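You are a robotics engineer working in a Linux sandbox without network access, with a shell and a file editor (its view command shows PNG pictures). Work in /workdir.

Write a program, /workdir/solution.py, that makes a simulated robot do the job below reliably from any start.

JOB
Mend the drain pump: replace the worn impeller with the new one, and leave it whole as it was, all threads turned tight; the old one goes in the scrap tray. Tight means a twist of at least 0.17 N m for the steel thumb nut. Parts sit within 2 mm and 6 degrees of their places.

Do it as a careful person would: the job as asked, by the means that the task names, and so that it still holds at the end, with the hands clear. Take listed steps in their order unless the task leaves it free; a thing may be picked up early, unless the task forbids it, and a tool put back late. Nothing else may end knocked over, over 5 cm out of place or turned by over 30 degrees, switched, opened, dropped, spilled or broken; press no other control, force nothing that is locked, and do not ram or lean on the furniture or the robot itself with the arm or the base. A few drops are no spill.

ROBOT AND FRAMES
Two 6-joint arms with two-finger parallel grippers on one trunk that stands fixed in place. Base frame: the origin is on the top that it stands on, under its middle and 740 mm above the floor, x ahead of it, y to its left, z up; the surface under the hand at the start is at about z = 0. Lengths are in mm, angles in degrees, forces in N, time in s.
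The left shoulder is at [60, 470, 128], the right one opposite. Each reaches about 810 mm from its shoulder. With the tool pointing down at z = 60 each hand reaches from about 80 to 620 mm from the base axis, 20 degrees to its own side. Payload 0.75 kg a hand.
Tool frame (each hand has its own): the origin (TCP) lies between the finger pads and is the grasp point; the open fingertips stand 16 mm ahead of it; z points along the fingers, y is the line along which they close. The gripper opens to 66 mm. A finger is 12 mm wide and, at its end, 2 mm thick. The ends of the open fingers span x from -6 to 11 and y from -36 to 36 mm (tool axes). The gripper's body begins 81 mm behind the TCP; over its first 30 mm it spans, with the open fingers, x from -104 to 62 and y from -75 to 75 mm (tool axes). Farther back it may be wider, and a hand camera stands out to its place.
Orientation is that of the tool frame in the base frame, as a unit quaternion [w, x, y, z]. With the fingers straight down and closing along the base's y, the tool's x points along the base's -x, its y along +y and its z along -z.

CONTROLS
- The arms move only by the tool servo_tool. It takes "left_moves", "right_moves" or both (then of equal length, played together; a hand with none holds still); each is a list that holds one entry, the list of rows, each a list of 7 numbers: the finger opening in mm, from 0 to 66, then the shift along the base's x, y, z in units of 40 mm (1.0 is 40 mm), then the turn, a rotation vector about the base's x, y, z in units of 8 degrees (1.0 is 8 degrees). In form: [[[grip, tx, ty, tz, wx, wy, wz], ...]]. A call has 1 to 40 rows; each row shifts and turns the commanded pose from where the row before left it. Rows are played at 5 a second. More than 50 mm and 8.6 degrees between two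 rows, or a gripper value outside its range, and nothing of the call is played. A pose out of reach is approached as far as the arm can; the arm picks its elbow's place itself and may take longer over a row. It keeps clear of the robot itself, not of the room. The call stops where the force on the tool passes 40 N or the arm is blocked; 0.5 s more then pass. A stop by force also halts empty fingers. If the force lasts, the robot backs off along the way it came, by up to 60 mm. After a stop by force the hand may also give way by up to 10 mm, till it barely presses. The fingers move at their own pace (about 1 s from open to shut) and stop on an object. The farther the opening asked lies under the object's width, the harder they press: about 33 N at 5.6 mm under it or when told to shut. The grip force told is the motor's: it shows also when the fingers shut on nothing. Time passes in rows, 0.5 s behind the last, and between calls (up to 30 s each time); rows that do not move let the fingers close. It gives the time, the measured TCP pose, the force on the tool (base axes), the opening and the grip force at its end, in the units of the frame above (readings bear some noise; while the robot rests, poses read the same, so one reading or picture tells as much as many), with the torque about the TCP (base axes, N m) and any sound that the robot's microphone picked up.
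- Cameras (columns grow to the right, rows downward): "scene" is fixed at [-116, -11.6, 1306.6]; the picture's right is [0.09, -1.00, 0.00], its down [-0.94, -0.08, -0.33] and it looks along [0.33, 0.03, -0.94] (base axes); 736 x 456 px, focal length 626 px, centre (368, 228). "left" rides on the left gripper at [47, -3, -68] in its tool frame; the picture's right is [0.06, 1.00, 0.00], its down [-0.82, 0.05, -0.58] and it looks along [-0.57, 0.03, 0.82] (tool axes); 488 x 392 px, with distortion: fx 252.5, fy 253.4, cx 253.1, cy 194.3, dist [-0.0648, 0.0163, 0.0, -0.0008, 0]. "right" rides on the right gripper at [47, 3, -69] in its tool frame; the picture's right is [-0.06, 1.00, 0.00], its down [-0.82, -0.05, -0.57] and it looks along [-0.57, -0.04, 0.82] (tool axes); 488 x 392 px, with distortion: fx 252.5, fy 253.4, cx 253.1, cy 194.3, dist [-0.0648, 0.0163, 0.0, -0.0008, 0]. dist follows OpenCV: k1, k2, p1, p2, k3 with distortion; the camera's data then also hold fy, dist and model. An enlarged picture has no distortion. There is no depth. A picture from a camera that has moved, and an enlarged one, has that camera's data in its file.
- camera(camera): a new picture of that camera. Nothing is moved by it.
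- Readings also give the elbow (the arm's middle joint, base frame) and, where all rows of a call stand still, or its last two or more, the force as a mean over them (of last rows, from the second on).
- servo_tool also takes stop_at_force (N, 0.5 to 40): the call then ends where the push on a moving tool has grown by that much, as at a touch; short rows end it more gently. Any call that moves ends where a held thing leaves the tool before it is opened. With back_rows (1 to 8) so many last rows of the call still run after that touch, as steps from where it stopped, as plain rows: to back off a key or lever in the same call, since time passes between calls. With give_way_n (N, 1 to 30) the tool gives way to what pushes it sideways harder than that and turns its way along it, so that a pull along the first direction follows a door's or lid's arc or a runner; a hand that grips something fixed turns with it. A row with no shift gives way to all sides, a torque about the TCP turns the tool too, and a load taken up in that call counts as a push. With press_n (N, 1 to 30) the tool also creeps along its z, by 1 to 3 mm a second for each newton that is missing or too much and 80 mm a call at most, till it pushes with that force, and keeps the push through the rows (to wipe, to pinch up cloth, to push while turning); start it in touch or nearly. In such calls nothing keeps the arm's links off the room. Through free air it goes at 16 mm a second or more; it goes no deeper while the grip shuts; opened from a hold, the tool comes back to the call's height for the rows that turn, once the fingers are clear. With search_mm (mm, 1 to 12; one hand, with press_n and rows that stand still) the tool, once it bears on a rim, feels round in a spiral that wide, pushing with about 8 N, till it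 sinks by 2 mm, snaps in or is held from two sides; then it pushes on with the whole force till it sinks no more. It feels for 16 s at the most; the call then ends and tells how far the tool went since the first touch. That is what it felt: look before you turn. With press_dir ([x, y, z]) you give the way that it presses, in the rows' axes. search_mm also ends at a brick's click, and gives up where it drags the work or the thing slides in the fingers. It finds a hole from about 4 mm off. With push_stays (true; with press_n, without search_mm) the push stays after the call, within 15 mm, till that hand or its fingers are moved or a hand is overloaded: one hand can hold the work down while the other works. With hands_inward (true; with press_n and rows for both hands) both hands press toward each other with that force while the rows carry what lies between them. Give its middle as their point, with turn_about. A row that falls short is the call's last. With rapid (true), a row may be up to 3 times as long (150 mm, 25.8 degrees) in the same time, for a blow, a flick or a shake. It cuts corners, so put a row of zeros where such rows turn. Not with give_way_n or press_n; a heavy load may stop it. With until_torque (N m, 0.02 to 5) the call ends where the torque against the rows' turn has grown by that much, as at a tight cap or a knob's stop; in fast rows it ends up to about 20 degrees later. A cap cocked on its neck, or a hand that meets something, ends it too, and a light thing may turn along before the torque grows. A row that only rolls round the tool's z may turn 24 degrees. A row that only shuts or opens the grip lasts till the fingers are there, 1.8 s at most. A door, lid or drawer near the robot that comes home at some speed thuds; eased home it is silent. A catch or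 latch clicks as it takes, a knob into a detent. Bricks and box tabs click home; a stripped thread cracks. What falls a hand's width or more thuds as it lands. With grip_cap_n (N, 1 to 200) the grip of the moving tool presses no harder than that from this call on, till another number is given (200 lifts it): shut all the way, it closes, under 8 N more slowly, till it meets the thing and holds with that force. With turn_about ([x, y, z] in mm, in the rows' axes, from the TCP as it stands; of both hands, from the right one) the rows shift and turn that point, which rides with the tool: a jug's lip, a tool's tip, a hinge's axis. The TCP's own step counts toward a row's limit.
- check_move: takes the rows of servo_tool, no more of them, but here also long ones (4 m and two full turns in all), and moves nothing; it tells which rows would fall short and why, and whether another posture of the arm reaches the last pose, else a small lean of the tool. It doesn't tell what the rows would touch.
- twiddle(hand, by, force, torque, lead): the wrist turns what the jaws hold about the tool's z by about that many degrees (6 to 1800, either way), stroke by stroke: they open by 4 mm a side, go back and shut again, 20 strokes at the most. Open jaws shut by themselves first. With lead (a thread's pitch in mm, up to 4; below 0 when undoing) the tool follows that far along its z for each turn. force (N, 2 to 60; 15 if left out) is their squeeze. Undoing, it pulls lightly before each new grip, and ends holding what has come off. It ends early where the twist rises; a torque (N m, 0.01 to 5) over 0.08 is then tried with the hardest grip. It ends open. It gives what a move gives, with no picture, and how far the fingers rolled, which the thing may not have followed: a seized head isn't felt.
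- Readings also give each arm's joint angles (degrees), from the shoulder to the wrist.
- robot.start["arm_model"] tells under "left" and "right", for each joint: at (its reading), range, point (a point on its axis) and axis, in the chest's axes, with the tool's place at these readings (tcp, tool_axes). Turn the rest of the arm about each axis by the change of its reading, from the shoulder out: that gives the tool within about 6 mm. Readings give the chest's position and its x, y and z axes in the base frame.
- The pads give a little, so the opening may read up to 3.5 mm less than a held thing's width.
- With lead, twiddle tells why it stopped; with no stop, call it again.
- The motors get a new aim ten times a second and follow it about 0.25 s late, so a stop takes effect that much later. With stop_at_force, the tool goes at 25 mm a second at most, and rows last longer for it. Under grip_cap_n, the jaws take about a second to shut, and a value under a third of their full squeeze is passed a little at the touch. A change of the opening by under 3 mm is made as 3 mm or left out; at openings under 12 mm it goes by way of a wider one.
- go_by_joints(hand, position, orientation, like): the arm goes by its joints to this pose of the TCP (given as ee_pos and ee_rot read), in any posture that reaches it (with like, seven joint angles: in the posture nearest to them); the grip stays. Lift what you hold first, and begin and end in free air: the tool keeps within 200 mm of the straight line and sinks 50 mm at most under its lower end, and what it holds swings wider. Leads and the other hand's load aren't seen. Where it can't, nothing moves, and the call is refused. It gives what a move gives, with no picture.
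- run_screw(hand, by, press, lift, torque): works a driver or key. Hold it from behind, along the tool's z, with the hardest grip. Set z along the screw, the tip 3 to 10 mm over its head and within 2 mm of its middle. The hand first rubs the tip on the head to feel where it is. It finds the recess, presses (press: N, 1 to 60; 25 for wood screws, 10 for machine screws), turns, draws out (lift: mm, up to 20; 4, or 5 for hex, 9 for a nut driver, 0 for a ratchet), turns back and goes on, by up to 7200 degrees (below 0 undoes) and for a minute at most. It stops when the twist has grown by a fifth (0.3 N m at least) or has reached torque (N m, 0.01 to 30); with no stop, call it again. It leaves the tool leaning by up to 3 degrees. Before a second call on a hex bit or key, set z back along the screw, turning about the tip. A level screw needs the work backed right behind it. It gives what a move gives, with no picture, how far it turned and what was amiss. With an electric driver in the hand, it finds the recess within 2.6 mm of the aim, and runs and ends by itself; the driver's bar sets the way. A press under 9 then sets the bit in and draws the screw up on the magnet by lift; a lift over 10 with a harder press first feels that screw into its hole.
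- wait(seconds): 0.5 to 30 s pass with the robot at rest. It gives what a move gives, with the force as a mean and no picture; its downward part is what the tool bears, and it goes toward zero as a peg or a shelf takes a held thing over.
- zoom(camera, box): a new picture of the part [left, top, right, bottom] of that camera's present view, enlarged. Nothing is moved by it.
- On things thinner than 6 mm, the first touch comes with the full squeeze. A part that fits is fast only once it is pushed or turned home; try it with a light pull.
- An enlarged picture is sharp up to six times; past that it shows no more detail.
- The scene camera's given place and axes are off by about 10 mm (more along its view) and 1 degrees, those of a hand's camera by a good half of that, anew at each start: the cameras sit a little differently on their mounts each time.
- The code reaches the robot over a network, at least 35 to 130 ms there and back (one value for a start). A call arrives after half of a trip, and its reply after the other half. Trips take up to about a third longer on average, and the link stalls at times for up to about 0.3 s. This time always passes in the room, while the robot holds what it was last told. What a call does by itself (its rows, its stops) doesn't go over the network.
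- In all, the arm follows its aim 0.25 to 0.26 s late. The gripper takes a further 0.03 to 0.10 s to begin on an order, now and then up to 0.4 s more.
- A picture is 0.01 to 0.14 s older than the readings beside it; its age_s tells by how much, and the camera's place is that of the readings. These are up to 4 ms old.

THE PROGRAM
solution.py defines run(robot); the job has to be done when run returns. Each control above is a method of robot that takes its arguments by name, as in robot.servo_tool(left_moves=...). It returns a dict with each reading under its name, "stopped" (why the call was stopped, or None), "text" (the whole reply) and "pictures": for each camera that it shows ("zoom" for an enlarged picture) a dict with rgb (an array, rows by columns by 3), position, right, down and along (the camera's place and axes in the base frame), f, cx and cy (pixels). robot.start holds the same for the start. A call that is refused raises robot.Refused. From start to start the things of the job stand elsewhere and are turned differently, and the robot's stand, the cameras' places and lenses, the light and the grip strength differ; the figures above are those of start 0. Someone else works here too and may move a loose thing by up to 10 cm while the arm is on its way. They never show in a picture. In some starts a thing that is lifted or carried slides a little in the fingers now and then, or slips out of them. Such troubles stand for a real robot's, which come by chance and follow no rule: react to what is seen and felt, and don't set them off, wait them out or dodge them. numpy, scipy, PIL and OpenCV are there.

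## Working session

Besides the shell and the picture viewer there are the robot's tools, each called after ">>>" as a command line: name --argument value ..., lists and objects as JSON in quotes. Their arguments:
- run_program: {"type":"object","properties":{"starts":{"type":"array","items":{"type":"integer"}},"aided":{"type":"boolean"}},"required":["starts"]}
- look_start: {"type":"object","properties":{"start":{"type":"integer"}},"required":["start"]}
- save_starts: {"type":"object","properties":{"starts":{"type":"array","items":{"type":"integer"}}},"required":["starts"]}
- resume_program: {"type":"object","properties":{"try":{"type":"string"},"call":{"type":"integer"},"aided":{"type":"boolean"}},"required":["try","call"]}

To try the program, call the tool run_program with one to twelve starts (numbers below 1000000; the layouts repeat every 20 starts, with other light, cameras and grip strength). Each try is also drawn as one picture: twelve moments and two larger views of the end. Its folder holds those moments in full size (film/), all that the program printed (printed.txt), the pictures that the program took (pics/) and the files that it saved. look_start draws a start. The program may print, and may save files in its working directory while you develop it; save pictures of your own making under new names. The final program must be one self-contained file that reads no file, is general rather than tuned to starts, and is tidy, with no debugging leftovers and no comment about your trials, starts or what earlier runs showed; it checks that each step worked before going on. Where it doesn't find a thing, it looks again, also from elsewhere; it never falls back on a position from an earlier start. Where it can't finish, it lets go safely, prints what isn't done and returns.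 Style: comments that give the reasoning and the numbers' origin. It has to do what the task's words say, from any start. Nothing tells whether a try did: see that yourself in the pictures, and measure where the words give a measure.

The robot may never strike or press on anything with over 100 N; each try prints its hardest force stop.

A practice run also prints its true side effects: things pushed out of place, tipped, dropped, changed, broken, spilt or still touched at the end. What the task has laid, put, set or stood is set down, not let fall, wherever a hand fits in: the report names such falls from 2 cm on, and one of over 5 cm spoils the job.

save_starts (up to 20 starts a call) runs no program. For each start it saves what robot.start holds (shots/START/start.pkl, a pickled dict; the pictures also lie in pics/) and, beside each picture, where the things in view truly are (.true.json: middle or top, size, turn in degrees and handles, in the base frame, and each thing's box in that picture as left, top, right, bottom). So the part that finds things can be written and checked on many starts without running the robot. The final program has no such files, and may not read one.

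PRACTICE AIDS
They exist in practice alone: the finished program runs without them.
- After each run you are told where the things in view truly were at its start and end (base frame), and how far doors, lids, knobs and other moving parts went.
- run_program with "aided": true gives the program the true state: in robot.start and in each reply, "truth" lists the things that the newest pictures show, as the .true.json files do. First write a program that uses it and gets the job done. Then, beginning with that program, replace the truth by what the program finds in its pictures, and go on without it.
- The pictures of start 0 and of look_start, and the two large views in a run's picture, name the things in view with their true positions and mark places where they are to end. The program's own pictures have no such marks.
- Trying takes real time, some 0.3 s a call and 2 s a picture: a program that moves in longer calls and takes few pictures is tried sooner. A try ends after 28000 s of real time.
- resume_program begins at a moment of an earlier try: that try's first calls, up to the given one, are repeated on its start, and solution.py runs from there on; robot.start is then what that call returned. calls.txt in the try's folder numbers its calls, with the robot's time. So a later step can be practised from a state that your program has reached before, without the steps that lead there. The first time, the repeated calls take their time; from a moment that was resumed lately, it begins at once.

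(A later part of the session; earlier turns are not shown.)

```bash
cd /workdir && cat src/a_geom.py src/b_models.py src/c_vision.py
```

```text
import itertools
from dataclasses import dataclass

import cv2
import numpy as np
from numpy.linalg import inv, norm
from scipy.optimize import least_squares
from scipy.spatial.transform import Rotation


# ---------------------------------------------------------------- geometry (mm, degrees)

UP = np.array([0.0, 0.0, 1.0])
DOWN = np.diag([-1.0, 1.0, -1.0])  # fingers down, closing along the base's y


def rot(vector):
    return Rotation.from_rotvec(np.array(vector, float), degrees=True).as_matrix()


def rot_z(angle):
    return rot([0, 0, angle])


def rotvec(R):
    return Rotation.from_matrix(R).as_rotvec(degrees=True)


def pose(R=np.eye(3), t=(0, 0, 0)):
    T = np.eye(4)
    T[:3, :3], T[:3, 3] = R, t
    return T


def shift(x=0, y=0, z=0):
    return pose(t=(x, y, z))


def turn_at(R, point):
    """The motion that turns by R about a point."""
    return pose(R, point - R @ point)


def apply(T, points):
    return np.asarray(points, float) @ T[:3, :3].T + T[:3, 3]


def unit(v):
    return v / (norm(v, axis=-1, keepdims=True) + 1e-12)


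def wrap(angle, period=360):
    return (angle + period / 2) % period - period / 2


def bearing(v):
    return np.degrees(np.arctan2(v[1], v[0]))


def heading(angle):
    return np.array([np.cos(np.radians(angle)), np.sin(np.radians(angle)), 0.0])


def swing(a, b):
    """The shortest rotation (a vector) that takes direction a to direction b."""
    axis = np.cross(a, b)
    return unit(axis) * np.degrees(np.arctan2(norm(axis), a @ b))


def tilt(T):
    return norm(swing(UP, T[:3, 2]))


def upright(T):
    return pose(rot(swing(T[:3, 2], UP)) @ T[:3, :3], T[:3, 3])


def around(middle, r, below, above):
    """The corners of an upright box round a point."""
    return middle + [(x, y, z) for x in (-r, r) for y in (-r, r) for z in (-below, above)]


# ---------------------------------------------------------------- shapes of the parts

def segment(a, b, step):
    n = int(norm(b - a) / step)
    return a + np.outer((np.arange(n) + 0.5) / max(n, 1), b - a), np.tile(unit(b - a), (n, 1))


class Cylinder:
    """An upright cylinder or tube. edges: which of top, bottom and sides show as edges."""

    def __init__(self, r, z0, z1, x=0, bore=0, edges="tbs"):
        self.r, self.z0, self.z1, self.bore, self.edges = r, z0, z1, bore, edges
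        self.middle = np.array([x, 0, (z0 + z1) / 2])

    def moved(self, by):
        return Cylinder(self.r, self.z0 + by[2], self.z1 + by[2], self.middle[0] + by[0], self.bore, self.edges)

    def outline(self, eye, step, edges):
        foot = self.middle * [1, 1, 0]
        for kind, r, z in (("t", self.r, self.z1), ("t", self.bore, self.z1),
                           ("b", self.r, self.z0), ("b", self.bore, self.z0)):
            if kind in edges and r:
                a = np.linspace(0, 2 * np.pi, max(8, int(2 * np.pi * r / step)), endpoint=False)
                yield (foot + np.c_[r * np.cos(a), r * np.sin(a), z + 0 * a],
                       np.c_[-np.sin(a), np.cos(a), 0 * a])
        distance = norm((eye - foot)[:2])
        if "s" in edges and distance > self.r:
            for side in (1, -1):
                rim = foot + self.r * heading(bearing(eye - foot) + side * np.degrees(np.arccos(self.r / distance)))
                yield segment(rim + self.z0 * UP, rim + self.z1 * UP, step)

    def hides(self, points, eye, margin=0.25):
        d = eye - points + 1e-9
        a, b = (self.z0 + margin - points[:, 2]) / d[:, 2], (self.z1 - margin - points[:, 2]) / d[:, 2]
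        enter, leave = np.maximum(np.minimum(a, b), 0), np.minimum(np.maximum(a, b), 1)
        o, d = (points - self.middle)[:, :2], d[:, :2]
        closest = np.clip(-(o * d).sum(1) / (d * d).sum(1), enter, leave)
        near, first, last = (norm(o + d * t[:, None], axis=1) for t in (closest, enter, leave))
        return (enter < leave) & (near < self.r - margin) & (np.maximum(first, last) > self.bore + margin)


class Box:
    """A box along the axes, with its edges rounded by r."""

    def __init__(self, x, y, z, r=0, edges="tbs"):
        self.lo, self.hi = np.array([x, y, z], float).T
        self.r, self.edges = r, edges
        self.middle = (self.lo + self.hi) / 2

    def moved(self, by):
        return Box(*np.array([self.lo + by, self.hi + by]).T, self.r, self.edges)

    def outline(self, eye, step, edges):
        lo, hi = self.lo + self.r, self.hi - self.r
        for axis in range(3):
            across = [i for i in range(3) if i != axis]
            for signs in ((-1, -1), (-1, 1), (1, -1), (1, 1)):
                if ("s" if axis == 2 else "t" if signs[1] > 0 else "b") not in edges:
                    continue
                side = np.zeros(3)
                side[across] = signs
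                a, b = np.where(side > 0, hi, lo), np.where(side >= 0, hi, lo)
                out = np.zeros(3)
                if self.r:  # a rounded edge shows only where it is part of the silhouette
                    out = unit(np.cross(b - a, eye - a))
                    out *= self.r * np.sign(out @ side)
                    if (out * side < -1e-9).any():
                        continue
                yield segment(a + out, b + out, step)

    def hides(self, points, eye, margin=0.25):
        margin += 0.3 * self.r
        d = eye - points + 1e-9
        a, b = (self.lo + margin - points) / d, (self.hi - margin - points) / d
        return np.maximum(np.minimum(a, b).max(1), 0) < np.minimum(np.maximum(a, b).min(1), 1)


def skeleton(solids, step):
    """Points along all the edges of these solids."""
    return np.vstack([points for solid in solids for points, _ in solid.outline(1000 * UP, step, "tbs")])


# The sizes of this pump, measured in pictures from several sides. Its frame lies on the table under the
# shaft, with the two studs along x and the yellow coils toward -y.
STUD = 60
COILS = np.array([0, -41, 34])
MOTOR = [Cylinder(31.9, 68, 86.1, bore=25.9, edges="ts"), Cylinder(31.9, 64, 68, edges="b"),  # housing
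         Cylinder(20, 46, 64, edges=""), Box((-9, 9), (28, 62), (64, 82), edges=""),  # neck, outlet
         Box((-79.7, 79.7), (-55, 55), (0, 5.5), edges="t"), Box((-33, 33), (-30, 30), (5.5, 46.8)),  # plate, stator
         Box((2, 31.8), (-50, -30.1), (10.4, 50.3), 4.7), Box((-31.8, -2), (-50, -30.1), (10.4, 50.3), 4.7),  # coils
         Box((-68.7, -29), (-8.75, 8.75), (72.5, 83), 1.5), Box((29, 68.7), (-8.75, 8.75), (72.5, 83), 1.5),  # arms
         Cylinder(3, 89, 110.3, -STUD, edges="ts"), Cylinder(3, 89, 110.3, STUD, edges="ts")]

PUMP_BOX = [(x, y, z) for x in (-80, 80) for y, z in ((-55, 0), (55, 0), (0, 112))]
OUTLET = Box((-9, 9), (28, 70), (64, 82))  # too dark to be fitted, but in a hand's way
SCRAP_TRAY = Box((-75, 75), (-60, 60), (0, 35))
TRAY_FLOOR = 4  # how high the floors of both trays lie

# The loose parts, each from the middle of its foot.
IMPELLER = [Cylinder(8, 11.5, 26.8, edges="ts"), Cylinder(6.5, 26.8, 28.3, edges="t"),
            Cylinder(8, 3.4, 11.5, edges=""), Cylinder(23.2, 0, 3.4)]
STRAINER = [Cylinder(20, 7, 24, edges="ts"), Cylinder(18.5, 24, 25.5, edges="t"), Cylinder(30.1, 4.1, 7.1),
            Cylinder(25, 0, 4.1, edges="b")]
COVER = [Cylinder(25, 6.1, 23.1), Cylinder(15, 23.1, 47.8, bore=11.85), Cylinder(31.1, 0.3, 5.8),
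         Box((-70.8, -29), (-9.8, 9.8), (0, 6.2)), Box((29, 70.8), (-9.8, 9.8), (0, 6.2)),
         Cylinder(3.6, 6, 6.3, -STUD, edges="t"), Cylinder(3.6, 6, 6.3, STUD, edges="t")]
NUT = [Cylinder(11.85, 6.7, 16.2, bore=3.3, edges="bs"), Cylinder(11, 16.2, 17.1, bore=3.45, edges="t"),
       Cylinder(11.85, 16.1, 16.2, edges="t"), Cylinder(6.7, 0, 6.7, bore=4.1, edges="bs")]

# The outline of a fingertip as the hand's camera sees it, in the tool's frame with y counted from the
# finger's inner face: along its near outer edge to the tip, across the tip, back along its far edge.
FINGERTIP = np.array([[11.2, 9.3, 0], [8.2, 1.6, 16], [8.2, 0, 16], [-2.3, 0, 16], [-9.2, 1.9, -4]])


# ---------------------------------------------------------------- pictures and edge fitting

class View:
    """A picture as an ideal pinhole camera would have taken it."""

    def __init__(self, picture):
        rgb = np.ascontiguousarray(picture["rgb"])
        self.f = picture["f"]
        self.centre = np.array([picture["cx"], picture["cy"]]) - 0.5  # pixel 0 spans 0 to 1
        if "dist" in picture:
            K = np.array([[self.f, 0, self.centre[0]], [0, self.f, self.centre[1]], [0, 0, 1]])
            real = K.copy()
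            real[1, 1] = picture["fy"]
            rgb = cv2.undistort(rgb, real, np.array(picture["dist"], float), None, K)
        self.rgb = rgb
        self.size = np.array(rgb.shape[1::-1])
        axes = np.array([picture["right"], picture["down"], picture["along"]]).T
        self.given = pose(Rotation.from_matrix(axes).as_matrix(), picture["position"])
        self.pose = self.given  # a hand replaces this by its calibrated pose
        self.blocked = np.zeros(rgb.shape[:2], np.uint8)  # pixels that the fingers cover
        self.unclaimed = np.ones(rgb.shape[:2], np.float32)  # 0 on edges that belong to known things
        # The square root evens out the contrast of edges in light and in shadow.
        self.image = cv2.GaussianBlur(16 * np.sqrt(rgb.astype(np.float32) + 4), (0, 0), 0.7)

    def pixel(self, seen):
        """Pixels of points given in the camera's frame."""
        return self.centre + self.f * seen[..., :2] / np.maximum(seen[..., 2:], 1e-3)

    def project(self, points):
        return self.pixel(apply(inv(self.pose), points))

    def ray(self, pixel):
        return self.pose[:3, :3] @ np.r_[(np.asarray(pixel) - self.centre) / self.f, 1]

    def on_plane(self, pixel, z):
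        ray = self.ray(pixel)
        return self.pose[:3, 3] + ray * (z - self.pose[2, 3]) / min(ray[2], -1e-3)

    def shows(self, pixels):
        pixels = np.reshape(pixels, (-1, 2))
        inside = ((pixels > 3) & (pixels < self.size - 4)).all(-1)
        col, row = np.clip(pixels, 0, self.size - 1).astype(int).T
        return inside & (self.blocked[row, col] == 0)

    def covers(self, mask, points):
        """Which of these points the picture shows inside a mask."""
        pixels = self.project(np.reshape(points, (-1, 3)))
        col, row = np.clip(np.round(pixels), 0, self.size - 1).astype(int).T
        return self.shows(pixels) & mask[row, col]

    def sample(self, pixels, image=None):
        pixels = pixels.astype(np.float32)
        return cv2.remap(self.image if image is None else image, pixels[..., 0], pixels[..., 1],
                         cv2.INTER_CUBIC, borderMode=cv2.BORDER_REPLICATE)

    def edges_across(self, pixels, normals, reach, count=3):
        """Offsets and strengths of the strongest edges along each normal."""
        s = np.arange(-reach - 1.5, reach + 1.75, 0.5)
        along = normals[:, ::-1] * [1, -1]
        line = pixels[:, None] + s[None, :, None] * normals[:, None]
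        profile = sum(self.sample(line + k * along[:, None]) for k in (-1.5, 0, 1.5)) / 3
        slope = norm(profile[:, 2:] - profile[:, :-2], axis=2)
        a, b, c = slope[:, :-2], slope[:, 1:-1], slope[:, 2:]
        peaks = np.where((b > a) & (b >= c) & (b > 3), b, 0)  # below 3 it is the camera's grain
        peaks *= self.sample(line[:, 2:-2], self.unclaimed) > 0.5
        offsets = s[2:-2] + 0.25 * (a - c) / np.minimum(a - 2 * b + c, -1e-6)
        best = np.argsort(-peaks, 1)[:, :count]
        return np.take_along_axis(offsets, best, 1), np.take_along_axis(peaks, best, 1)


def zoom_box(pixels, size, margin=12):
    """A box of the picture's shape round these pixels, enlarging it five times at the most."""
    pixels = np.clip(pixels, 0, size)
    lo, hi = pixels.min(0) - margin, pixels.max(0) + margin
    half = size / 2 * np.clip(((hi - lo) / size).max(), 1 / 5, 0.92)
    middle = np.clip((lo + hi) / 2, half, size - half)
    return np.round(np.r_[middle - half, middle + half]).astype(int).tolist()


def unhidden(view, points, bodies):
    """Which points no solid of these bodies (each a model and its pose) hides from the camera."""
    keep = apply(inv(view.pose), points)[:, 2] > 20
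    for solids, T in bodies:
        local, eye = apply(inv(T), points), apply(inv(T), view.pose[:3, 3])
        for solid in solids:
            keep &= ~solid.hides(local, eye)
    return keep


def visible(view, solids, T, others=(), spacing=4):
    """The edge points of a model at pose T that no solid hides, with their pixels and normals."""
    to_camera = inv(view.pose) @ T
    eye = inv(to_camera)[:3, 3]
    depth = norm(apply(to_camera, solids[0].middle))
    points, tangents = map(np.vstack, zip(*(e for s in solids
                                            for e in s.outline(eye, spacing * depth / view.f, s.edges))))
    keep = unhidden(view, apply(T, points), [(solids, T), *others])
    points, tangents = points[keep], tangents[keep]
    pixels = view.pixel(apply(to_camera, points))
    along = unit(view.pixel(apply(to_camera, points + 0.01 * tangents)) - pixels)
    return points, pixels, along[:, ::-1] * [-1, 1]


def match(view, solids, T, others=(), spacing=4):
    """Those of the visible edge points that lie in the picture and not behind a finger."""
    points, pixels, normals = visible(view, solids, T, others, spacing)
    keep = view.shows(pixels)
    return points[keep], pixels[keep], normals[keep]


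def search(view, solids, poses, radius, others=(), step=1.5, count=3):
    """The likeliest poses of a model among these and all within radius of them on their level.

    A pose scores by how much stronger the picture's slope is across its edges than along them, so that
    print and clutter average out.
    """
    scale = view.f * step / norm(poses[0][:3, 3] - view.pose[:3, 3])  # pixels per step
    smooth = cv2.GaussianBlur(view.image, (0, 0), max(0.5, 0.5 * scale))
    dx, dy = (cv2.Sobel(smooth, cv2.CV_32F, 1 - k, k) * max(1, scale / 2) / 4 for k in (0, 1))
    tensor = np.dstack([(dx * dx).sum(2), (dx * dy).sum(2), (dy * dy).sum(2)]) * view.unclaimed[..., None]
    span = np.arange(-(radius // step), radius // step + 1) * step
    grid = np.array([(x, y, 0) for x in span for y in span if np.hypot(x, y) <= radius])
    found = []
    for T in poses:
        points, _, normals = visible(view, solids, T, others, 2 * max(scale, 1))
        if len(points) < 12:
            continue
        pick = slice(None, None, len(points) // 100 + 1)
        pixels = view.project(apply(T, points[pick]) + grid[:, None])
        shown = view.shows(pixels).reshape(len(grid), -1)
        col, row = np.moveaxis(np.clip(np.round(pixels), 0, view.size - 1).astype(int), 2, 0)
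        xx, xy, yy = np.moveaxis(tensor[row, col], 2, 0)
        nx, ny = normals[pick].T
        across = np.clip(xx * nx * nx + 2 * xy * nx * ny + yy * ny * ny, 0, xx + yy)
        across, along = np.sqrt(across), np.sqrt(xx + yy - across)
        score = (shown * (across - along) / (across + along + 8)).sum(1) / np.maximum(shown.sum(1), 0.7 * len(nx))
        for _ in range(count):
            best = np.argmax(score)
            found.append((score[best], shift(*grid[best]) @ T))
            score[norm(grid - grid[best], axis=1) < 4 * step] = -1
    return [T for _, T in sorted(found, key=lambda entry: -entry[0])[:count]]


def fit(view, solids, T, reaches=(12, 8, 5, 3, 2), others=(), slack=(20, 8), pivot=None):
    """Moves a model from pose T until its edges lie on the picture's.

    slack is how far (mm, degrees; a pair, or six values in the base's axes) the true pose may lie
    from T. Returns the pose and the share of the model's visible edges that were found.
    """
    pivot = solids[0].middle if pivot is None else np.asarray(pivot, float)
    stiffness = 1 / np.repeat(slack, 6 // len(slack)).astype(float) ** 2
    start, to_camera = T, inv(view.pose)
    for reach in reaches:
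        points, pixels, normals = match(view, solids, T, others)
        if len(points) < 12:
            return T, 0.0
        offsets, strength = view.edges_across(pixels, normals, reach)
        for k in range(6):
            width = max(0.6, 0.5 * reach * 0.8 ** k)
            world, centre = apply(T, points), apply(T, pivot)
            seen = apply(to_camera, world)
            miss = offsets - ((view.pixel(seen) - pixels) * normals).sum(1)[:, None]
            # Each point is drawn to its candidate edges by their strength and nearness.
            pull = strength / (strength + 8) * np.exp(-0.5 * (miss / width) ** 2)
            total = pull.sum(1)
            # Neighbouring points err alike, so about eight of them count as one measurement.
            weight = total / (total + 0.3) / (8 * width ** 2)
            grad = np.c_[normals, -(normals * seen[:, :2]).sum(1) / seen[:, 2]] * view.f / seen[:, 2:]
            grad = grad @ to_camera[:3, :3]
            J = np.c_[grad, np.radians(np.cross(world - centre, grad))]
            drift = np.r_[centre - apply(start, pivot), rotvec(T[:3, :3] @ start[:3, :3].T)]
            step = np.linalg.solve(J.T @ (J * weight[:, None]) + np.diag(stiffness),
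                                   J.T @ (weight * (pull * miss).sum(1) / (total + 1e-9)) - stiffness * drift)
            T = shift(*step[:3]) @ turn_at(rot(step[3:]), centre) @ T
    return T, float(((np.abs(miss) < 1.2) & (strength > 0)).any(1).mean())


def claim(view, bodies):
    """Keeps the edges of these bodies, where the picture shows them, from being taken for something else's."""
    for solids, T in bodies:
        T, score = fit(view, solids, T, (8, 5, 3, 2), slack=(3, 1))
        for pixel in match(view, solids, T, spacing=1)[1] if score > 0.45 else ():
            cv2.circle(view.unclaimed, np.round(pixel).astype(int), 2, 0, -1)


def colour_masks(rgb):
    r, g, b = cv2.GaussianBlur(rgb.astype(np.float32), (0, 0), 1).transpose(2, 0, 1)
    return {"yellow": (np.minimum(r, g) - b > 0.45 * r + 4) & (g > 0.62 * r) & (g < 1.12 * r) & (r > 35),
            "red": (r > 1.8 * g + 8) & (r > 1.8 * b + 8),
            "blue": (b > 1.25 * r + 6) & (b > 1.06 * g)}


def mat_mask(rgb):
    """The pixels with the hue of the green mat, whatever the camera's colour cast and in shadow too."""
    light = np.log(cv2.GaussianBlur(rgb.astype(np.float32), (0, 0), 1.2) + 6)
    hue = light - light.mean(2, keepdims=True)
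    green = (hue[..., 1] > 0.06) & (hue[..., 1] > hue[..., 2]) & (hue[..., 1] > hue[..., 0] + 0.08)
    usual = np.median(hue[green], 0) if green.any() else np.zeros(3)
    return norm(hue - usual, axis=2) < 0.5 * norm(usual)


def best(fits):
    return max(fits, key=lambda result: result[1], default=(None, 0.0))


def opened(mask, width):
    """A mask without what is narrower than width."""
    return cv2.morphologyEx(mask.astype(np.uint8), cv2.MORPH_OPEN, np.ones((width, width), np.uint8)) > 0


def blobs(mask, join=1):
    """Middle pixel and area of each patch of a mask, largest first; gaps under join pixels don't count."""
    _, _, stats, middles = cv2.connectedComponentsWithStats((~opened(~mask, join)).astype(np.uint8))
    return sorted(zip(middles[1:], stats[1:, cv2.CC_STAT_AREA]), key=lambda blob: -blob[1])


def odd_things(view, bodies):
    """Where the picture shows something of a part's size that is neither mat nor tray nor one of these bodies."""
    masks = colour_masks(view.rgb)
    known = (mat_mask(view.rgb) | masks["blue"] | masks["red"]) | view.blocked
    for solids, T in bodies:
        for solid in solids:
            pixels = np.clip(view.project(apply(T, skeleton([solid], 4))), -2000, 2000)
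            cv2.fillConvexPoly(known, cv2.convexHull(np.round(pixels).astype(np.int32)), 1)
    for pixel, area in blobs(opened(known == 0, 4), 3):
        point = view.on_plane(pixel, 12)
        if 60 < area * (norm(point - view.pose[:3, 3]) / view.f) ** 2 < 9000:  # mm2, with its shadow
            yield point * [1, 1, 0]


def find_tray(view, near, radius, others=()):
    """The pose of the red scrap tray and the share of it that is seen. Its outline is laid over the
    picture so as to hold the most red and the least of anything else."""
    cell, red = 4, colour_masks(view.rgb)["red"]
    span = np.arange(-radius - 100, radius + 101, cell)
    points = np.array([(near[0] + x, near[1] + y, 28) for x in span for y in span])  # just under its rim
    seen = view.shows(view.project(points)) & unhidden(view, points, others)
    votes = (seen * np.where(view.covers(red, points), 1, -1)).reshape(len(span), -1).astype(np.float32)
    x, y = np.mgrid[-100:101:cell, -100:101:cell]
    found = []
    for yaw in range(0, 180, 6):
        c, s, _ = heading(yaw)
        outline = (np.abs(c * x + s * y) < SCRAP_TRAY.hi[0]) & (np.abs(c * y - s * x) < SCRAP_TRAY.hi[1])
        share = cv2.filter2D(votes, -1, outline.astype(np.float32), borderType=cv2.BORDER_CONSTANT) / outline.sum()
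        middle = points[share.ravel() >= share.max() - 0.005].mean(0)
        found.append((pose(rot_z(yaw), middle * [1, 1, 0]), share.max()))
    note("tray", best(found)[0][:3, 3], best(found)[1], view=view, items=[([SCRAP_TRAY], best(found)[0])])  # DBG
    return best(found)


def within_tray(tray, point):
    return (np.abs(apply(inv(tray), point)[:2]) < SCRAP_TRAY.hi[:2] - 15).all()


class Table:
    """A map of the table, put together from the hands' pictures: where the bare mat is, and the trays."""
    CELL = 4
    POINTS = np.moveaxis(np.mgrid[0:640:CELL, -640:640:CELL, 0:1][..., 0], 0, 2).astype(float)

    def __init__(self, views, pump):
        self.mat, self.blue, self.red, beside_pump = np.zeros((4, *self.POINTS.shape[:2]), bool)
        points = self.POINTS.reshape(-1, 3)
        for view in views:
            clear, masks = unhidden(view, points, [pump]), colour_masks(view.rgb)
            mat, blue, red = ((clear & view.covers(mask, points)).reshape(self.mat.shape)
                              for mask in (mat_mask(view.rgb), masks["blue"], masks["red"]))
            self.mat, self.blue, self.red = self.mat | mat, self.blue | blue, self.red | red
            beside_pump |= clear.reshape(mat.shape)
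        # What is at the back, wider than any part and neither mat (as specks of its print seem) nor tray nor
        # pump, is the leaflet.
        low = opened(self.mat, 7) | opened(self.blue, 7) | self.red | ~beside_pump | (self.POINTS[..., 0] < 280)
        self.from_leaflet = self.reach(~opened(~low, 19))
        # Seen from aside, the parts tray's low rim hides or mimics up to 20 mm of its floor.
        self.room = np.maximum(self.reach(self.mat), self.reach(self.blue & ~self.mat) - 20)

    def reach(self, layer):
        """How far a layer reaches round each cell."""
        return cv2.distanceTransform(cv2.medianBlur(layer.astype(np.uint8), 3), cv2.DIST_L2, 5) * self.CELL

    def at(self, layer, points):
        cells = np.round((points - self.POINTS[0, 0])[..., :2] / self.CELL).astype(int)
        row, col = np.moveaxis(np.clip(cells, 0, np.array(layer.shape) - 1), -1, 0)
        return layer[row, col]

    def floor(self, point):
        """The height of the mat, or of a tray's floor, at this point."""
        return TRAY_FLOOR * self.at((self.blue | self.red) & ~self.mat, point)

    def near_leaflet(self, points, margin):
        """The leaflet leans back by 0.5 mm for each mm of height; 0.3 are counted on."""
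        return self.at(self.from_leaflet, points - points[..., 2:] * [0.3, 0, 0]) < margin
```

```bash
cd /workdir && cat src/d_hand.py
```

```text
# ---------------------------------------------------------------- one arm

PINCH = np.array([0, 0, 11.0])  # the point of the tool that parts are held at, 5 mm above the fingertips
# Points of the gripper's body, its camera and the wrist, as given for the robot.
BODY = np.array([(x, y, z) for x in (-104, -62, -20, 21, 62) for y in (-75, -37, 0, 37, 75) for z in (-81, -111)]
                + [(x, y, -55) for x in (35, 70) for y in (-20, 20)]
                + [(x, y, -230) for x in (-45, 45) for y in (-45, 45)])
TURNS = (0, 45, -45, 90, -90, 22, -22, 68, -68, 112, -112, 135, -135, 158, -158, 180)  # of the wrist, by preference


class Trouble(Exception):
    """A step did not work; the text says what is wrong."""


def within_hand(points, gap, margin=6):
    """Which of these points of the tool's frame lie in or near the body, the camera or the fingers, which
    widen toward the body as their tips' outline does."""
    x, y, z = np.transpose(points)
    back = 16 - z
    depths = ([83 - np.abs(x + 21), 75 - np.abs(y), -81 - z], [52 - np.abs(x - 30), 40 - np.abs(y), -50 - z],
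              [x + 2.3 + 0.34 * back, 8.2 + 0.18 * back - x, gap / 2 + 1.6 + 0.48 * back - np.abs(y), back + 3 - margin])
    return np.any([np.min(depth, 0) > -margin for depth in depths], 0)


def tool(point, yaw, lean=0, at=(0, 0, 0)):
    """A tool pose: fingers down, turned by yaw, then leaning about the line along which they close.

    The tool's point `at` lies at `point`. At yaw 0 the hand's camera is on the robot's side; a positive
    lean points the fingers away from it.
    """
    return pose(rot_z(yaw) @ rot([0, -lean, 0]) @ DOWN, point) @ shift(*-np.array(at, float))


class Hand:
    def __init__(self, robot, name, state):
        self.robot, self.name, self.state = robot, name, state
        arm = robot.start["arm_model"][name]
        joints = np.array(arm["point"])
        self.shoulder = joints[1] + robot.start["chest position"]
        self.upper, self.fore = norm(joints[3] - joints[1]), norm(joints[5] - joints[3])
        self.length = norm(arm["tcp"] - joints[5])
        self.side = np.sign(self.shoulder[1])
        self.grip, self.station = 66, None
        self.droop = 8  # how far under its command the tool comes to rest
        self.aim, self.aim_known = pose(DOWN, self.read[:3, 3]), False  # the command, from which the rows count
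        self.offsets = np.zeros(6)  # true joint angles less those read
        first = View(robot.start["pictures"][name])
        self.given_mount = inv(self.read) @ first.given
        self.mount = self.finger_mount = self.given_mount  # the camera in the tool's frame
        self.lens = first.f, first.centre + 0.5, first.size
        self.pads = np.zeros((2, 3))  # how far each finger sits from where it should
        self.part, self.held, self.width = None, None, 0  # what the fingers hold, its pose in them, across how much

    # -------- readings and the arm's geometry

    def value(self, key):
        return self.state[f"{self.name}_{key}"]

    @property
    def gap(self):
        return self.value("finger_gap")

    @property
    def force(self):
        return np.array(self.value("ft_force"))

    @property
    def twist(self):
        """The torque (N m) that works against a clockwise turn of the tool."""
        return -float(self.value("ft_torque") @ self.read[:3, 2])

    @property
    def read(self):
        w, x, y, z = self.value("ee_rot")
        return pose(Rotation.from_quat([x, y, z, w]).as_matrix(), self.value("ee_pos"))

    @property
    def pose(self):
        return self.corrected(self.read, self.offsets)

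    def posture(self, T):
        """Wrist, elbow, the elbow's axis and the wrist's pitch axis of the elbow-up arm with its tool at T."""
        wrist = apply(T, [0, 0, -self.length])
        span = wrist - self.shoulder
        across = unit(np.cross(UP, span))
        cos = (self.upper ** 2 + span @ span - self.fore ** 2) / (2 * self.upper * norm(span))
        elbow = self.shoulder + rot(-across * np.degrees(np.arccos(min(cos, 1)))) @ unit(span) * self.upper
        return wrist, elbow, across, unit(np.cross(wrist - elbow, T[:3, 2]))

    def corrected(self, T, offsets):
        """Where the tool at T gets to when each of the six joints turns by its offset."""
        wrist, elbow, across, pitch_axis = self.posture(T)
        joints = ((self.shoulder, UP), (self.shoulder, across), (elbow, across),
                  (wrist, unit(wrist - elbow)), (wrist, pitch_axis), (wrist, T[:3, 2]))
        for (point, axis), angle in reversed(list(zip(joints, offsets))):
            T = turn_at(rot(axis * angle), point) @ T
        return T

    def reading_for(self, T):
        aim = T
        for _ in range(3):
            aim = aim @ inv(self.corrected(aim, self.offsets)) @ T
        return aim

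    def distance(self, points):
        return norm((points - self.shoulder)[..., :2], axis=-1)

    def azimuth(self, point):
        return bearing(point - self.shoulder)

    def roll(self, T):
        """The last joint's angle: 0 with the camera toward the shoulder."""
        pitch_axis = self.posture(T)[3]
        return np.degrees(np.arctan2(-T[:3, 0] @ pitch_axis, T[:3, 1] @ pitch_axis))

    def spare_reach(self, T):
        """How many mm the arm could stretch further at T; below 0 where a joint would be near its end."""
        wrist, elbow, _, _ = self.posture(T)
        limits = (118 - norm(swing(unit(wrist - elbow), T[:3, 2])), self.distance(T[:3, 3]) - 190)
        return self.upper + self.fore - norm(wrist - self.shoulder) if min(limits) > 0 else min(limits)

    def at_ease(self, T):
        """Whether the arm reaches T with the wrist well bent, and rolled far less than it can be."""
        wrist, elbow, across, _ = self.posture(T)
        return self.spare_reach(T) >= 8 and np.cross(unit(wrist - elbow), T[:3, 2]) @ across > 0.25 and abs(self.roll(T)) < 137

    def leaning(self, T, lean, about=PINCH):
        """T, leaning outward in the arm's plane about a point of the tool."""
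        centre = apply(T, about)
        return turn_at(rot(-lean * np.cross(UP, heading(self.azimuth(centre)))), centre) @ T

    def lean_needed(self, T, spare=12, about=PINCH):
        return next((lean for lean in range(60) if self.spare_reach(self.leaning(T, lean, about)) >= spare), 60)

    def within_reach(self, T, spare=12, about=PINCH):
        return self.leaning(T, self.lean_needed(T, spare, about), about)

    def roll_range(self, T):
        """How far the wrist may roll either way at T: to 10 degrees from its ends, unless the gripper's body
        would come within 65 mm of the axis of the robot's pole."""
        def limit(sense):
            for roll in range(0, 165, 5):
                body = apply(T @ pose(rot_z(self.roll(T) - sense * (roll + 5))), BODY)
                if roll >= 45 and norm(body[:, :2], axis=1).min() < 65:
                    return sense * roll
            return sense * 165
        return limit(-1), limit(1)

    def watching(self, point, distance, roll=0):
        """A pose from which the camera sees a point that far below the tool just ahead of the fingertips."""
        at = (-0.3 * distance, 0, distance)
        return self.within_reach(tool(point, self.azimuth(point) + roll, at=at), about=at)

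    # -------- motion

    def call(self, control, **options):
        reply = getattr(self.robot, control)(**options)
        self.state.update(reply)
        return reply

    def play(self, aims, grip=None, **options):
        """Sets the grip, then leads the commanded pose through these poses; returns why it stopped, if it did."""
        if grip is not None:
            self.grip, aims = grip, [self.aim, *aims]
        rows, last = [], self.aim
        for T in aims:
            rows.append([float(self.grip), *((T[:3, 3] - last[:3, 3]) / 40).tolist(),
                         *(rotvec(T[:3, :3] @ last[:3, :3].T) / 8).tolist()])
            last = T
        for k in range(0, len(rows), 40):
            stopped = self.call("servo_tool", **{f"{self.name}_moves": [rows[k:k + 40]]}, **options)["stopped"] or ""
            if stopped:
                break
        self.aim = last
        if stopped:  # the robot has chosen a new command, somewhere near the reading
            self.aim, self.aim_known = self.read, False
        if self.part and ("left the tool" in stopped or self.gap < self.width - 5):
            raise Trouble(f"the {self.part.name} has left the fingers")
        return stopped

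    def sync(self):
        """Makes the robot's command equal to aim again; go_by_joints is the one control that takes a pose."""
        if not self.aim_known:
            x, y, z, w = Rotation.from_matrix(self.aim[:3, :3]).as_quat().tolist()
            self.call("go_by_joints", hand=self.name, position=self.aim[:3, 3].tolist(), orientation=[w, x, y, z],
                      like=self.value("joint angles"))
            self.aim_known = True

    def path(self, a, b, step):
        """Poses on the straight line from a to b, with the wrist rolling the way that its range allows."""
        leans = [swing(-UP, T[:3, 2]) for T in (a, b)]
        yaws = [self.azimuth(T[:3, 3]) + wrap(bearing(-(rot(-lean) @ T[:3, 0])) - self.azimuth(T[:3, 3]))
                for T, lean in zip((a, b), leans)]
        n = int(max(norm(b[:3, 3] - a[:3, 3]) / step, (abs(yaws[1] - yaws[0]) + norm(leans[1] - leans[0])) / 8)) + 1
        return [pose(rot(leans[0] + s * (leans[1] - leans[0])) @ rot_z(yaws[0] + s * (yaws[1] - yaws[0])) @ DOWN,
                     a[:3, 3] + s * (b[:3, 3] - a[:3, 3])) for s in np.arange(1, n + 1) / n]

    def move(self, *targets, step=25, **options):
        """Moves the tool through these true poses."""
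        self.station = None
        stops = [self.aim] + [shift(z=self.droop) @ self.reading_for(T) for T in targets]
        return self.play([T for a, b in zip(stops, stops[1:]) for T in self.path(a, b, step)], **options)

    def travel(self, target, level, **options):
        """Goes up, across with the pinch at least at this level, and down to target."""
        ends = [self.corrected(shift(z=-self.droop) @ self.aim, self.offsets), target]
        tops = [self.within_reach(shift(z=max(0, level - apply(T, PINCH)[2])) @ T, spare=8) for T in ends]
        if self.move(*tops, target, step=35, **options) and norm(self.error(target)[0]) > 25:
            raise Trouble(f"the {self.name} arm's way is blocked")
        if self.aim_known:
            self.droop = np.clip((self.aim - self.read)[2, 3], 0, 15)
        self.sync()

    def overlooking(self, inward, lean=15):
        """A pose with the camera 400 mm over the table, turned so many degrees from ahead toward the middle."""
        return tool(self.shoulder + 250 * heading(-self.side * inward) + 220 * UP, -self.side * inward, lean)

    def overlook(self, inward):
        if self.station != inward:
            self.travel(self.overlooking(inward), 200)
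            self.station = inward

    def park(self):
        self.overlook(15)

    def nudge(self, offset, turn=(0, 0, 0), about=PINCH, rows=1, **options):
        """Shifts and turns the commanded pose (in the base's axes, about a point of the tool)."""
        centre = apply(self.aim, about)
        return self.play([shift(*(s * np.array(offset, float))) @ turn_at(rot(s * np.array(turn, float)), centre)
                          @ self.aim for s in np.arange(1, rows + 1) / rows], **options)

    def rise(self, height):
        """Goes straight up; at the edge of its reach the tool leans as it goes."""
        top = shift(z=height) @ self.aim
        self.play(self.path(self.aim, self.within_reach(top, spare=min(2, self.spare_reach(self.aim))), 7))

    def back_out(self, length):
        """Draws the tool back along its fingers."""
        self.play(self.path(self.aim, self.within_reach(self.aim @ shift(z=-length), min(2, self.spare_reach(self.aim))), 7))

    def spin(self, angle, rise=0, about=PINCH, **options):
        """Rolls the tool (clockwise from above if positive); such rows allow 24 degrees and 0.4 mm."""
        n = int(max(abs(angle) / 23.9, np.hypot(rise, np.radians(angle) * about[0]) / 0.39)) + 1
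        return self.play([self.aim @ shift(z=-rise * s) @ turn_at(rot_z(angle * s), about)
                          for s in np.arange(1, n + 1) / n], **options)

    def spin_to(self, roll, **options):
        return self.spin(self.roll(self.aim) - roll, **options)

    def wiggle(self, offset, angle, circle=0):
        """Shifts the command while the held part turns to and fro about its own axis and, with circle, feels
        round on a spiral that wide. Sliding one way takes away most of the friction across it."""
        n = 4 * max(int(np.ceil(angle / 8)), 4 if circle else 1)
        return self.play([shift(*(s * offset + circle * np.sin(np.pi * s) * heading(720 * s))) @ self.aim
                          @ turn_at(rot(self.held[:3, 2] * angle * (1 - 4 * abs((s + 0.25) % 1 - 0.5))), self.held[:3, 3])
                          for s in np.arange(1, n + 1) / n])

    def error(self, target, point=PINCH):
        """The shift of a point of the tool and the turn that would bring the tool to target."""
        now = self.pose
        return apply(target, point) - apply(now, point), rotvec(target[:3, :3] @ now[:3, :3].T)

    def trim(self, target, point=PINCH, within=(1.5, 2.5, 1.5), tries=6):
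        """Brings a point of the tool to its place at target, within so many mm sideways and in height and
        so many degrees.

        Friction holds each joint until the command has moved some mm on and then lets it jump, so only
        what is out of bounds is corrected, and by 0.6 of its size.
        """
        for _ in range(tries):
            offset, turn = self.error(target, point)
            out = np.array([norm(offset[:2]), abs(offset[2]), norm(turn)]) > within
            if not out.any():
                break
            self.nudge(0.6 * offset * out[[0, 0, 1]], 0.6 * turn * out[2], point)
        if _: note("trim", _, *self.error(target, point))  # DBG

    def set_grip(self, opening, **options):
        self.play([self.aim], opening, **options)
        return self.gap

    # -------- the hand's camera

    def camera_pose(self):
        return self.pose @ self.mount

    def finger_outline(self, finger, gap):
        sign = (1, -1)[finger]
        return (FINGERTIP + [0, gap / 2, 0]) * [1, sign, 1] + self.pads[finger]

    def look(self, points=None, margin=12):
        """A picture enlarged to hold these points of the base frame, or the whole view."""
        if points is None:
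            picture = self.robot.camera(camera=self.name)["pictures"][self.name]
        else:
            f, centre, size = self.lens
            seen = apply(inv(self.camera_pose()), points)
            box = zoom_box(centre + f * seen[:, :2] / np.maximum(seen[:, 2:], 10), size, margin)
            picture = self.robot.zoom(camera=self.name, box=box)["pictures"]["zoom"]
        view = View(picture)
        T = view.given @ inv(self.given_mount)  # a newer reading: the arm creeps on for a while after a move
        self.state[f"{self.name}_ee_pos"] = T[:3, 3]
        self.state[f"{self.name}_ee_rot"] = np.roll(Rotation.from_matrix(T[:3, :3]).as_quat(), 1)
        view.read, view.gap, view.pose = self.read, self.gap, self.camera_pose()
        for finger in (0, 1):
            corners = view.pixel(apply(inv(self.mount), self.finger_outline(finger, self.gap)))
            ends = [corners[tip] + 3000 * unit(corners[end] - corners[tip]) for tip, end in ((1, 0), (3, 4))]
            polygon = np.round(np.vstack([ends[0], corners[1:4], ends[1]])).astype(np.int32)
            cv2.fillPoly(view.blocked, [polygon], 1)
            cv2.polylines(view.blocked, [polygon], True, 1, int(2.4 * view.f / 90) + 3)  # 1.2 mm all round
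        return view

    def see_fingers(self):
        """Finds the camera's true place on the hand from the fingertips at two openings."""
        views = []
        for opening in (30, 58):
            self.set_grip(opening)
            views.append(self.look(apply(self.pose, [[x, y, 8] for x in (-25, 25) for y in (-44, 44)])))
        spots = [(i, s) for i, n in enumerate((12, 1, 8, 12)) for s in (np.arange(n) + 1) / (n + 1)]

        def outline(view, finger, offset):
            corners = self.finger_outline(finger, view.gap) - self.pads[finger]
            points = np.array([corners[i] + s * (corners[i + 1] - corners[i]) for i, s in spots])
            pixels = view.pixel(apply(inv(self.given_mount), points + np.asarray(offset)[..., None, :]))
            corners = view.pixel(apply(inv(self.given_mount), corners))
            along = unit(np.diff(corners, axis=0))[[i for i, _ in spots]]
            return pixels, along[:, ::-1] * [-1, 1] * (1, -1)[finger]  # the normals point outward

        # The mount is some 6 mm off, and more along the view: three times that is searched for the place
        # where the outlines are dark inside and light outside.
        grid = np.mgrid[-18:18.1:1.2, -18:18.1:1.2, -28:28.1:4].reshape(3, -1).T @ self.given_mount[:3, :3].T
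        score = 0
        for view in views:
            grey = cv2.GaussianBlur(np.log(view.rgb.max(2).astype(np.float32) + 8), (0, 0), 1.5)
            for finger in (0, 1):
                pixels, normals = outline(view, finger, grid)
                contrast = view.sample(pixels + 5 * normals, grey) - view.sample(pixels - 5 * normals, grey)
                score = score + np.clip(contrast, -0.4, 0.4).mean(1)
        x = np.r_[grid[np.argmax(score)], np.zeros(6)]
        for reach in (9, 5, 3):
            found = []
            for view in views:
                for finger in (0, 1):
                    pixels, normals = outline(view, finger, x[:3] + x[3:].reshape(2, 3)[finger])
                    offsets, strength = view.edges_across(pixels, normals, reach, 1)
                    found.append((view, finger, pixels + offsets * normals, strength[:, 0] > 6))

            def misses(x):
                # Fingers sit about 0.6 mm off each and have a little play, worth 2 px.
                parts = [x[3:] / 0.6]
                for view, finger, edge, valid in found:
                    pixels, normals = outline(view, finger, x[:3] + x[3:].reshape(2, 3)[finger])
                    parts.append(((pixels - edge) * normals).sum(1)[valid] / 2)
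                return np.concatenate(parts)
            result = least_squares(misses, x, loss="soft_l1")
            x = result.x
        self.finger_mount = shift(*-x[:3]) @ self.given_mount
        self.mount, self.pads = self.finger_mount, x[3:].reshape(2, 3)
        note("fingers", (np.abs(result.fun[6:]) < 1).sum() / (4 * len(spots)), -x[:3], x[3:], view=views[0])  # DBG
        return (np.abs(result.fun[6:]) < 1).sum() > 0.7 * 4 * len(spots)

    def calibrate(self, sightings, pump):
        """Fits the joints' offsets, the camera's mount and the pump's place to sightings of the pump.

        A sighting is a pose as read and the pump's pose in the camera's frame. The spreads allowed are
        those given for the robot: the wrist's joints err by degrees, the big joints by half a degree.
        """
        tip = np.array([0, 0, 16.0])

        def unpack(x):
            mount = shift(*x[6:9]) @ turn_at(rot(x[9:12]), tip) @ self.finger_mount
            return x[:6], mount, pose(rot_z(bearing(pump[:3, 0]) + x[14]), (*(pump[:2, 3] + x[12:14]), 0))

        def misses(x):
            offsets, mount, place = unpack(x)
            parts = [x / [0.5, 0.5, 0.5, 3, 3, 3, 0.6, 0.5, 0.8, 0.5, 0.5, 0.5, 200, 200, 50]]
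            for read, seen in sightings:
                T = self.corrected(read, offsets) @ mount @ seen
                blur = max(1, norm(seen[:3, 3]) / 300) ** 2  # a far sighting tells less
                parts.append((apply(T, 100 * UP) - apply(place, 100 * UP)) / (0.6 * blur))
                parts.append(rotvec(T[:3, :3] @ place[:3, :3].T) / [0.2, 0.2, 0.4] / blur)
            return np.concatenate(parts)
        result = least_squares(misses, np.zeros(15))
        self.offsets, self.mount, place = unpack(result.x)
        return place, float(np.sqrt(np.mean(result.fun[15:] ** 2)))
```

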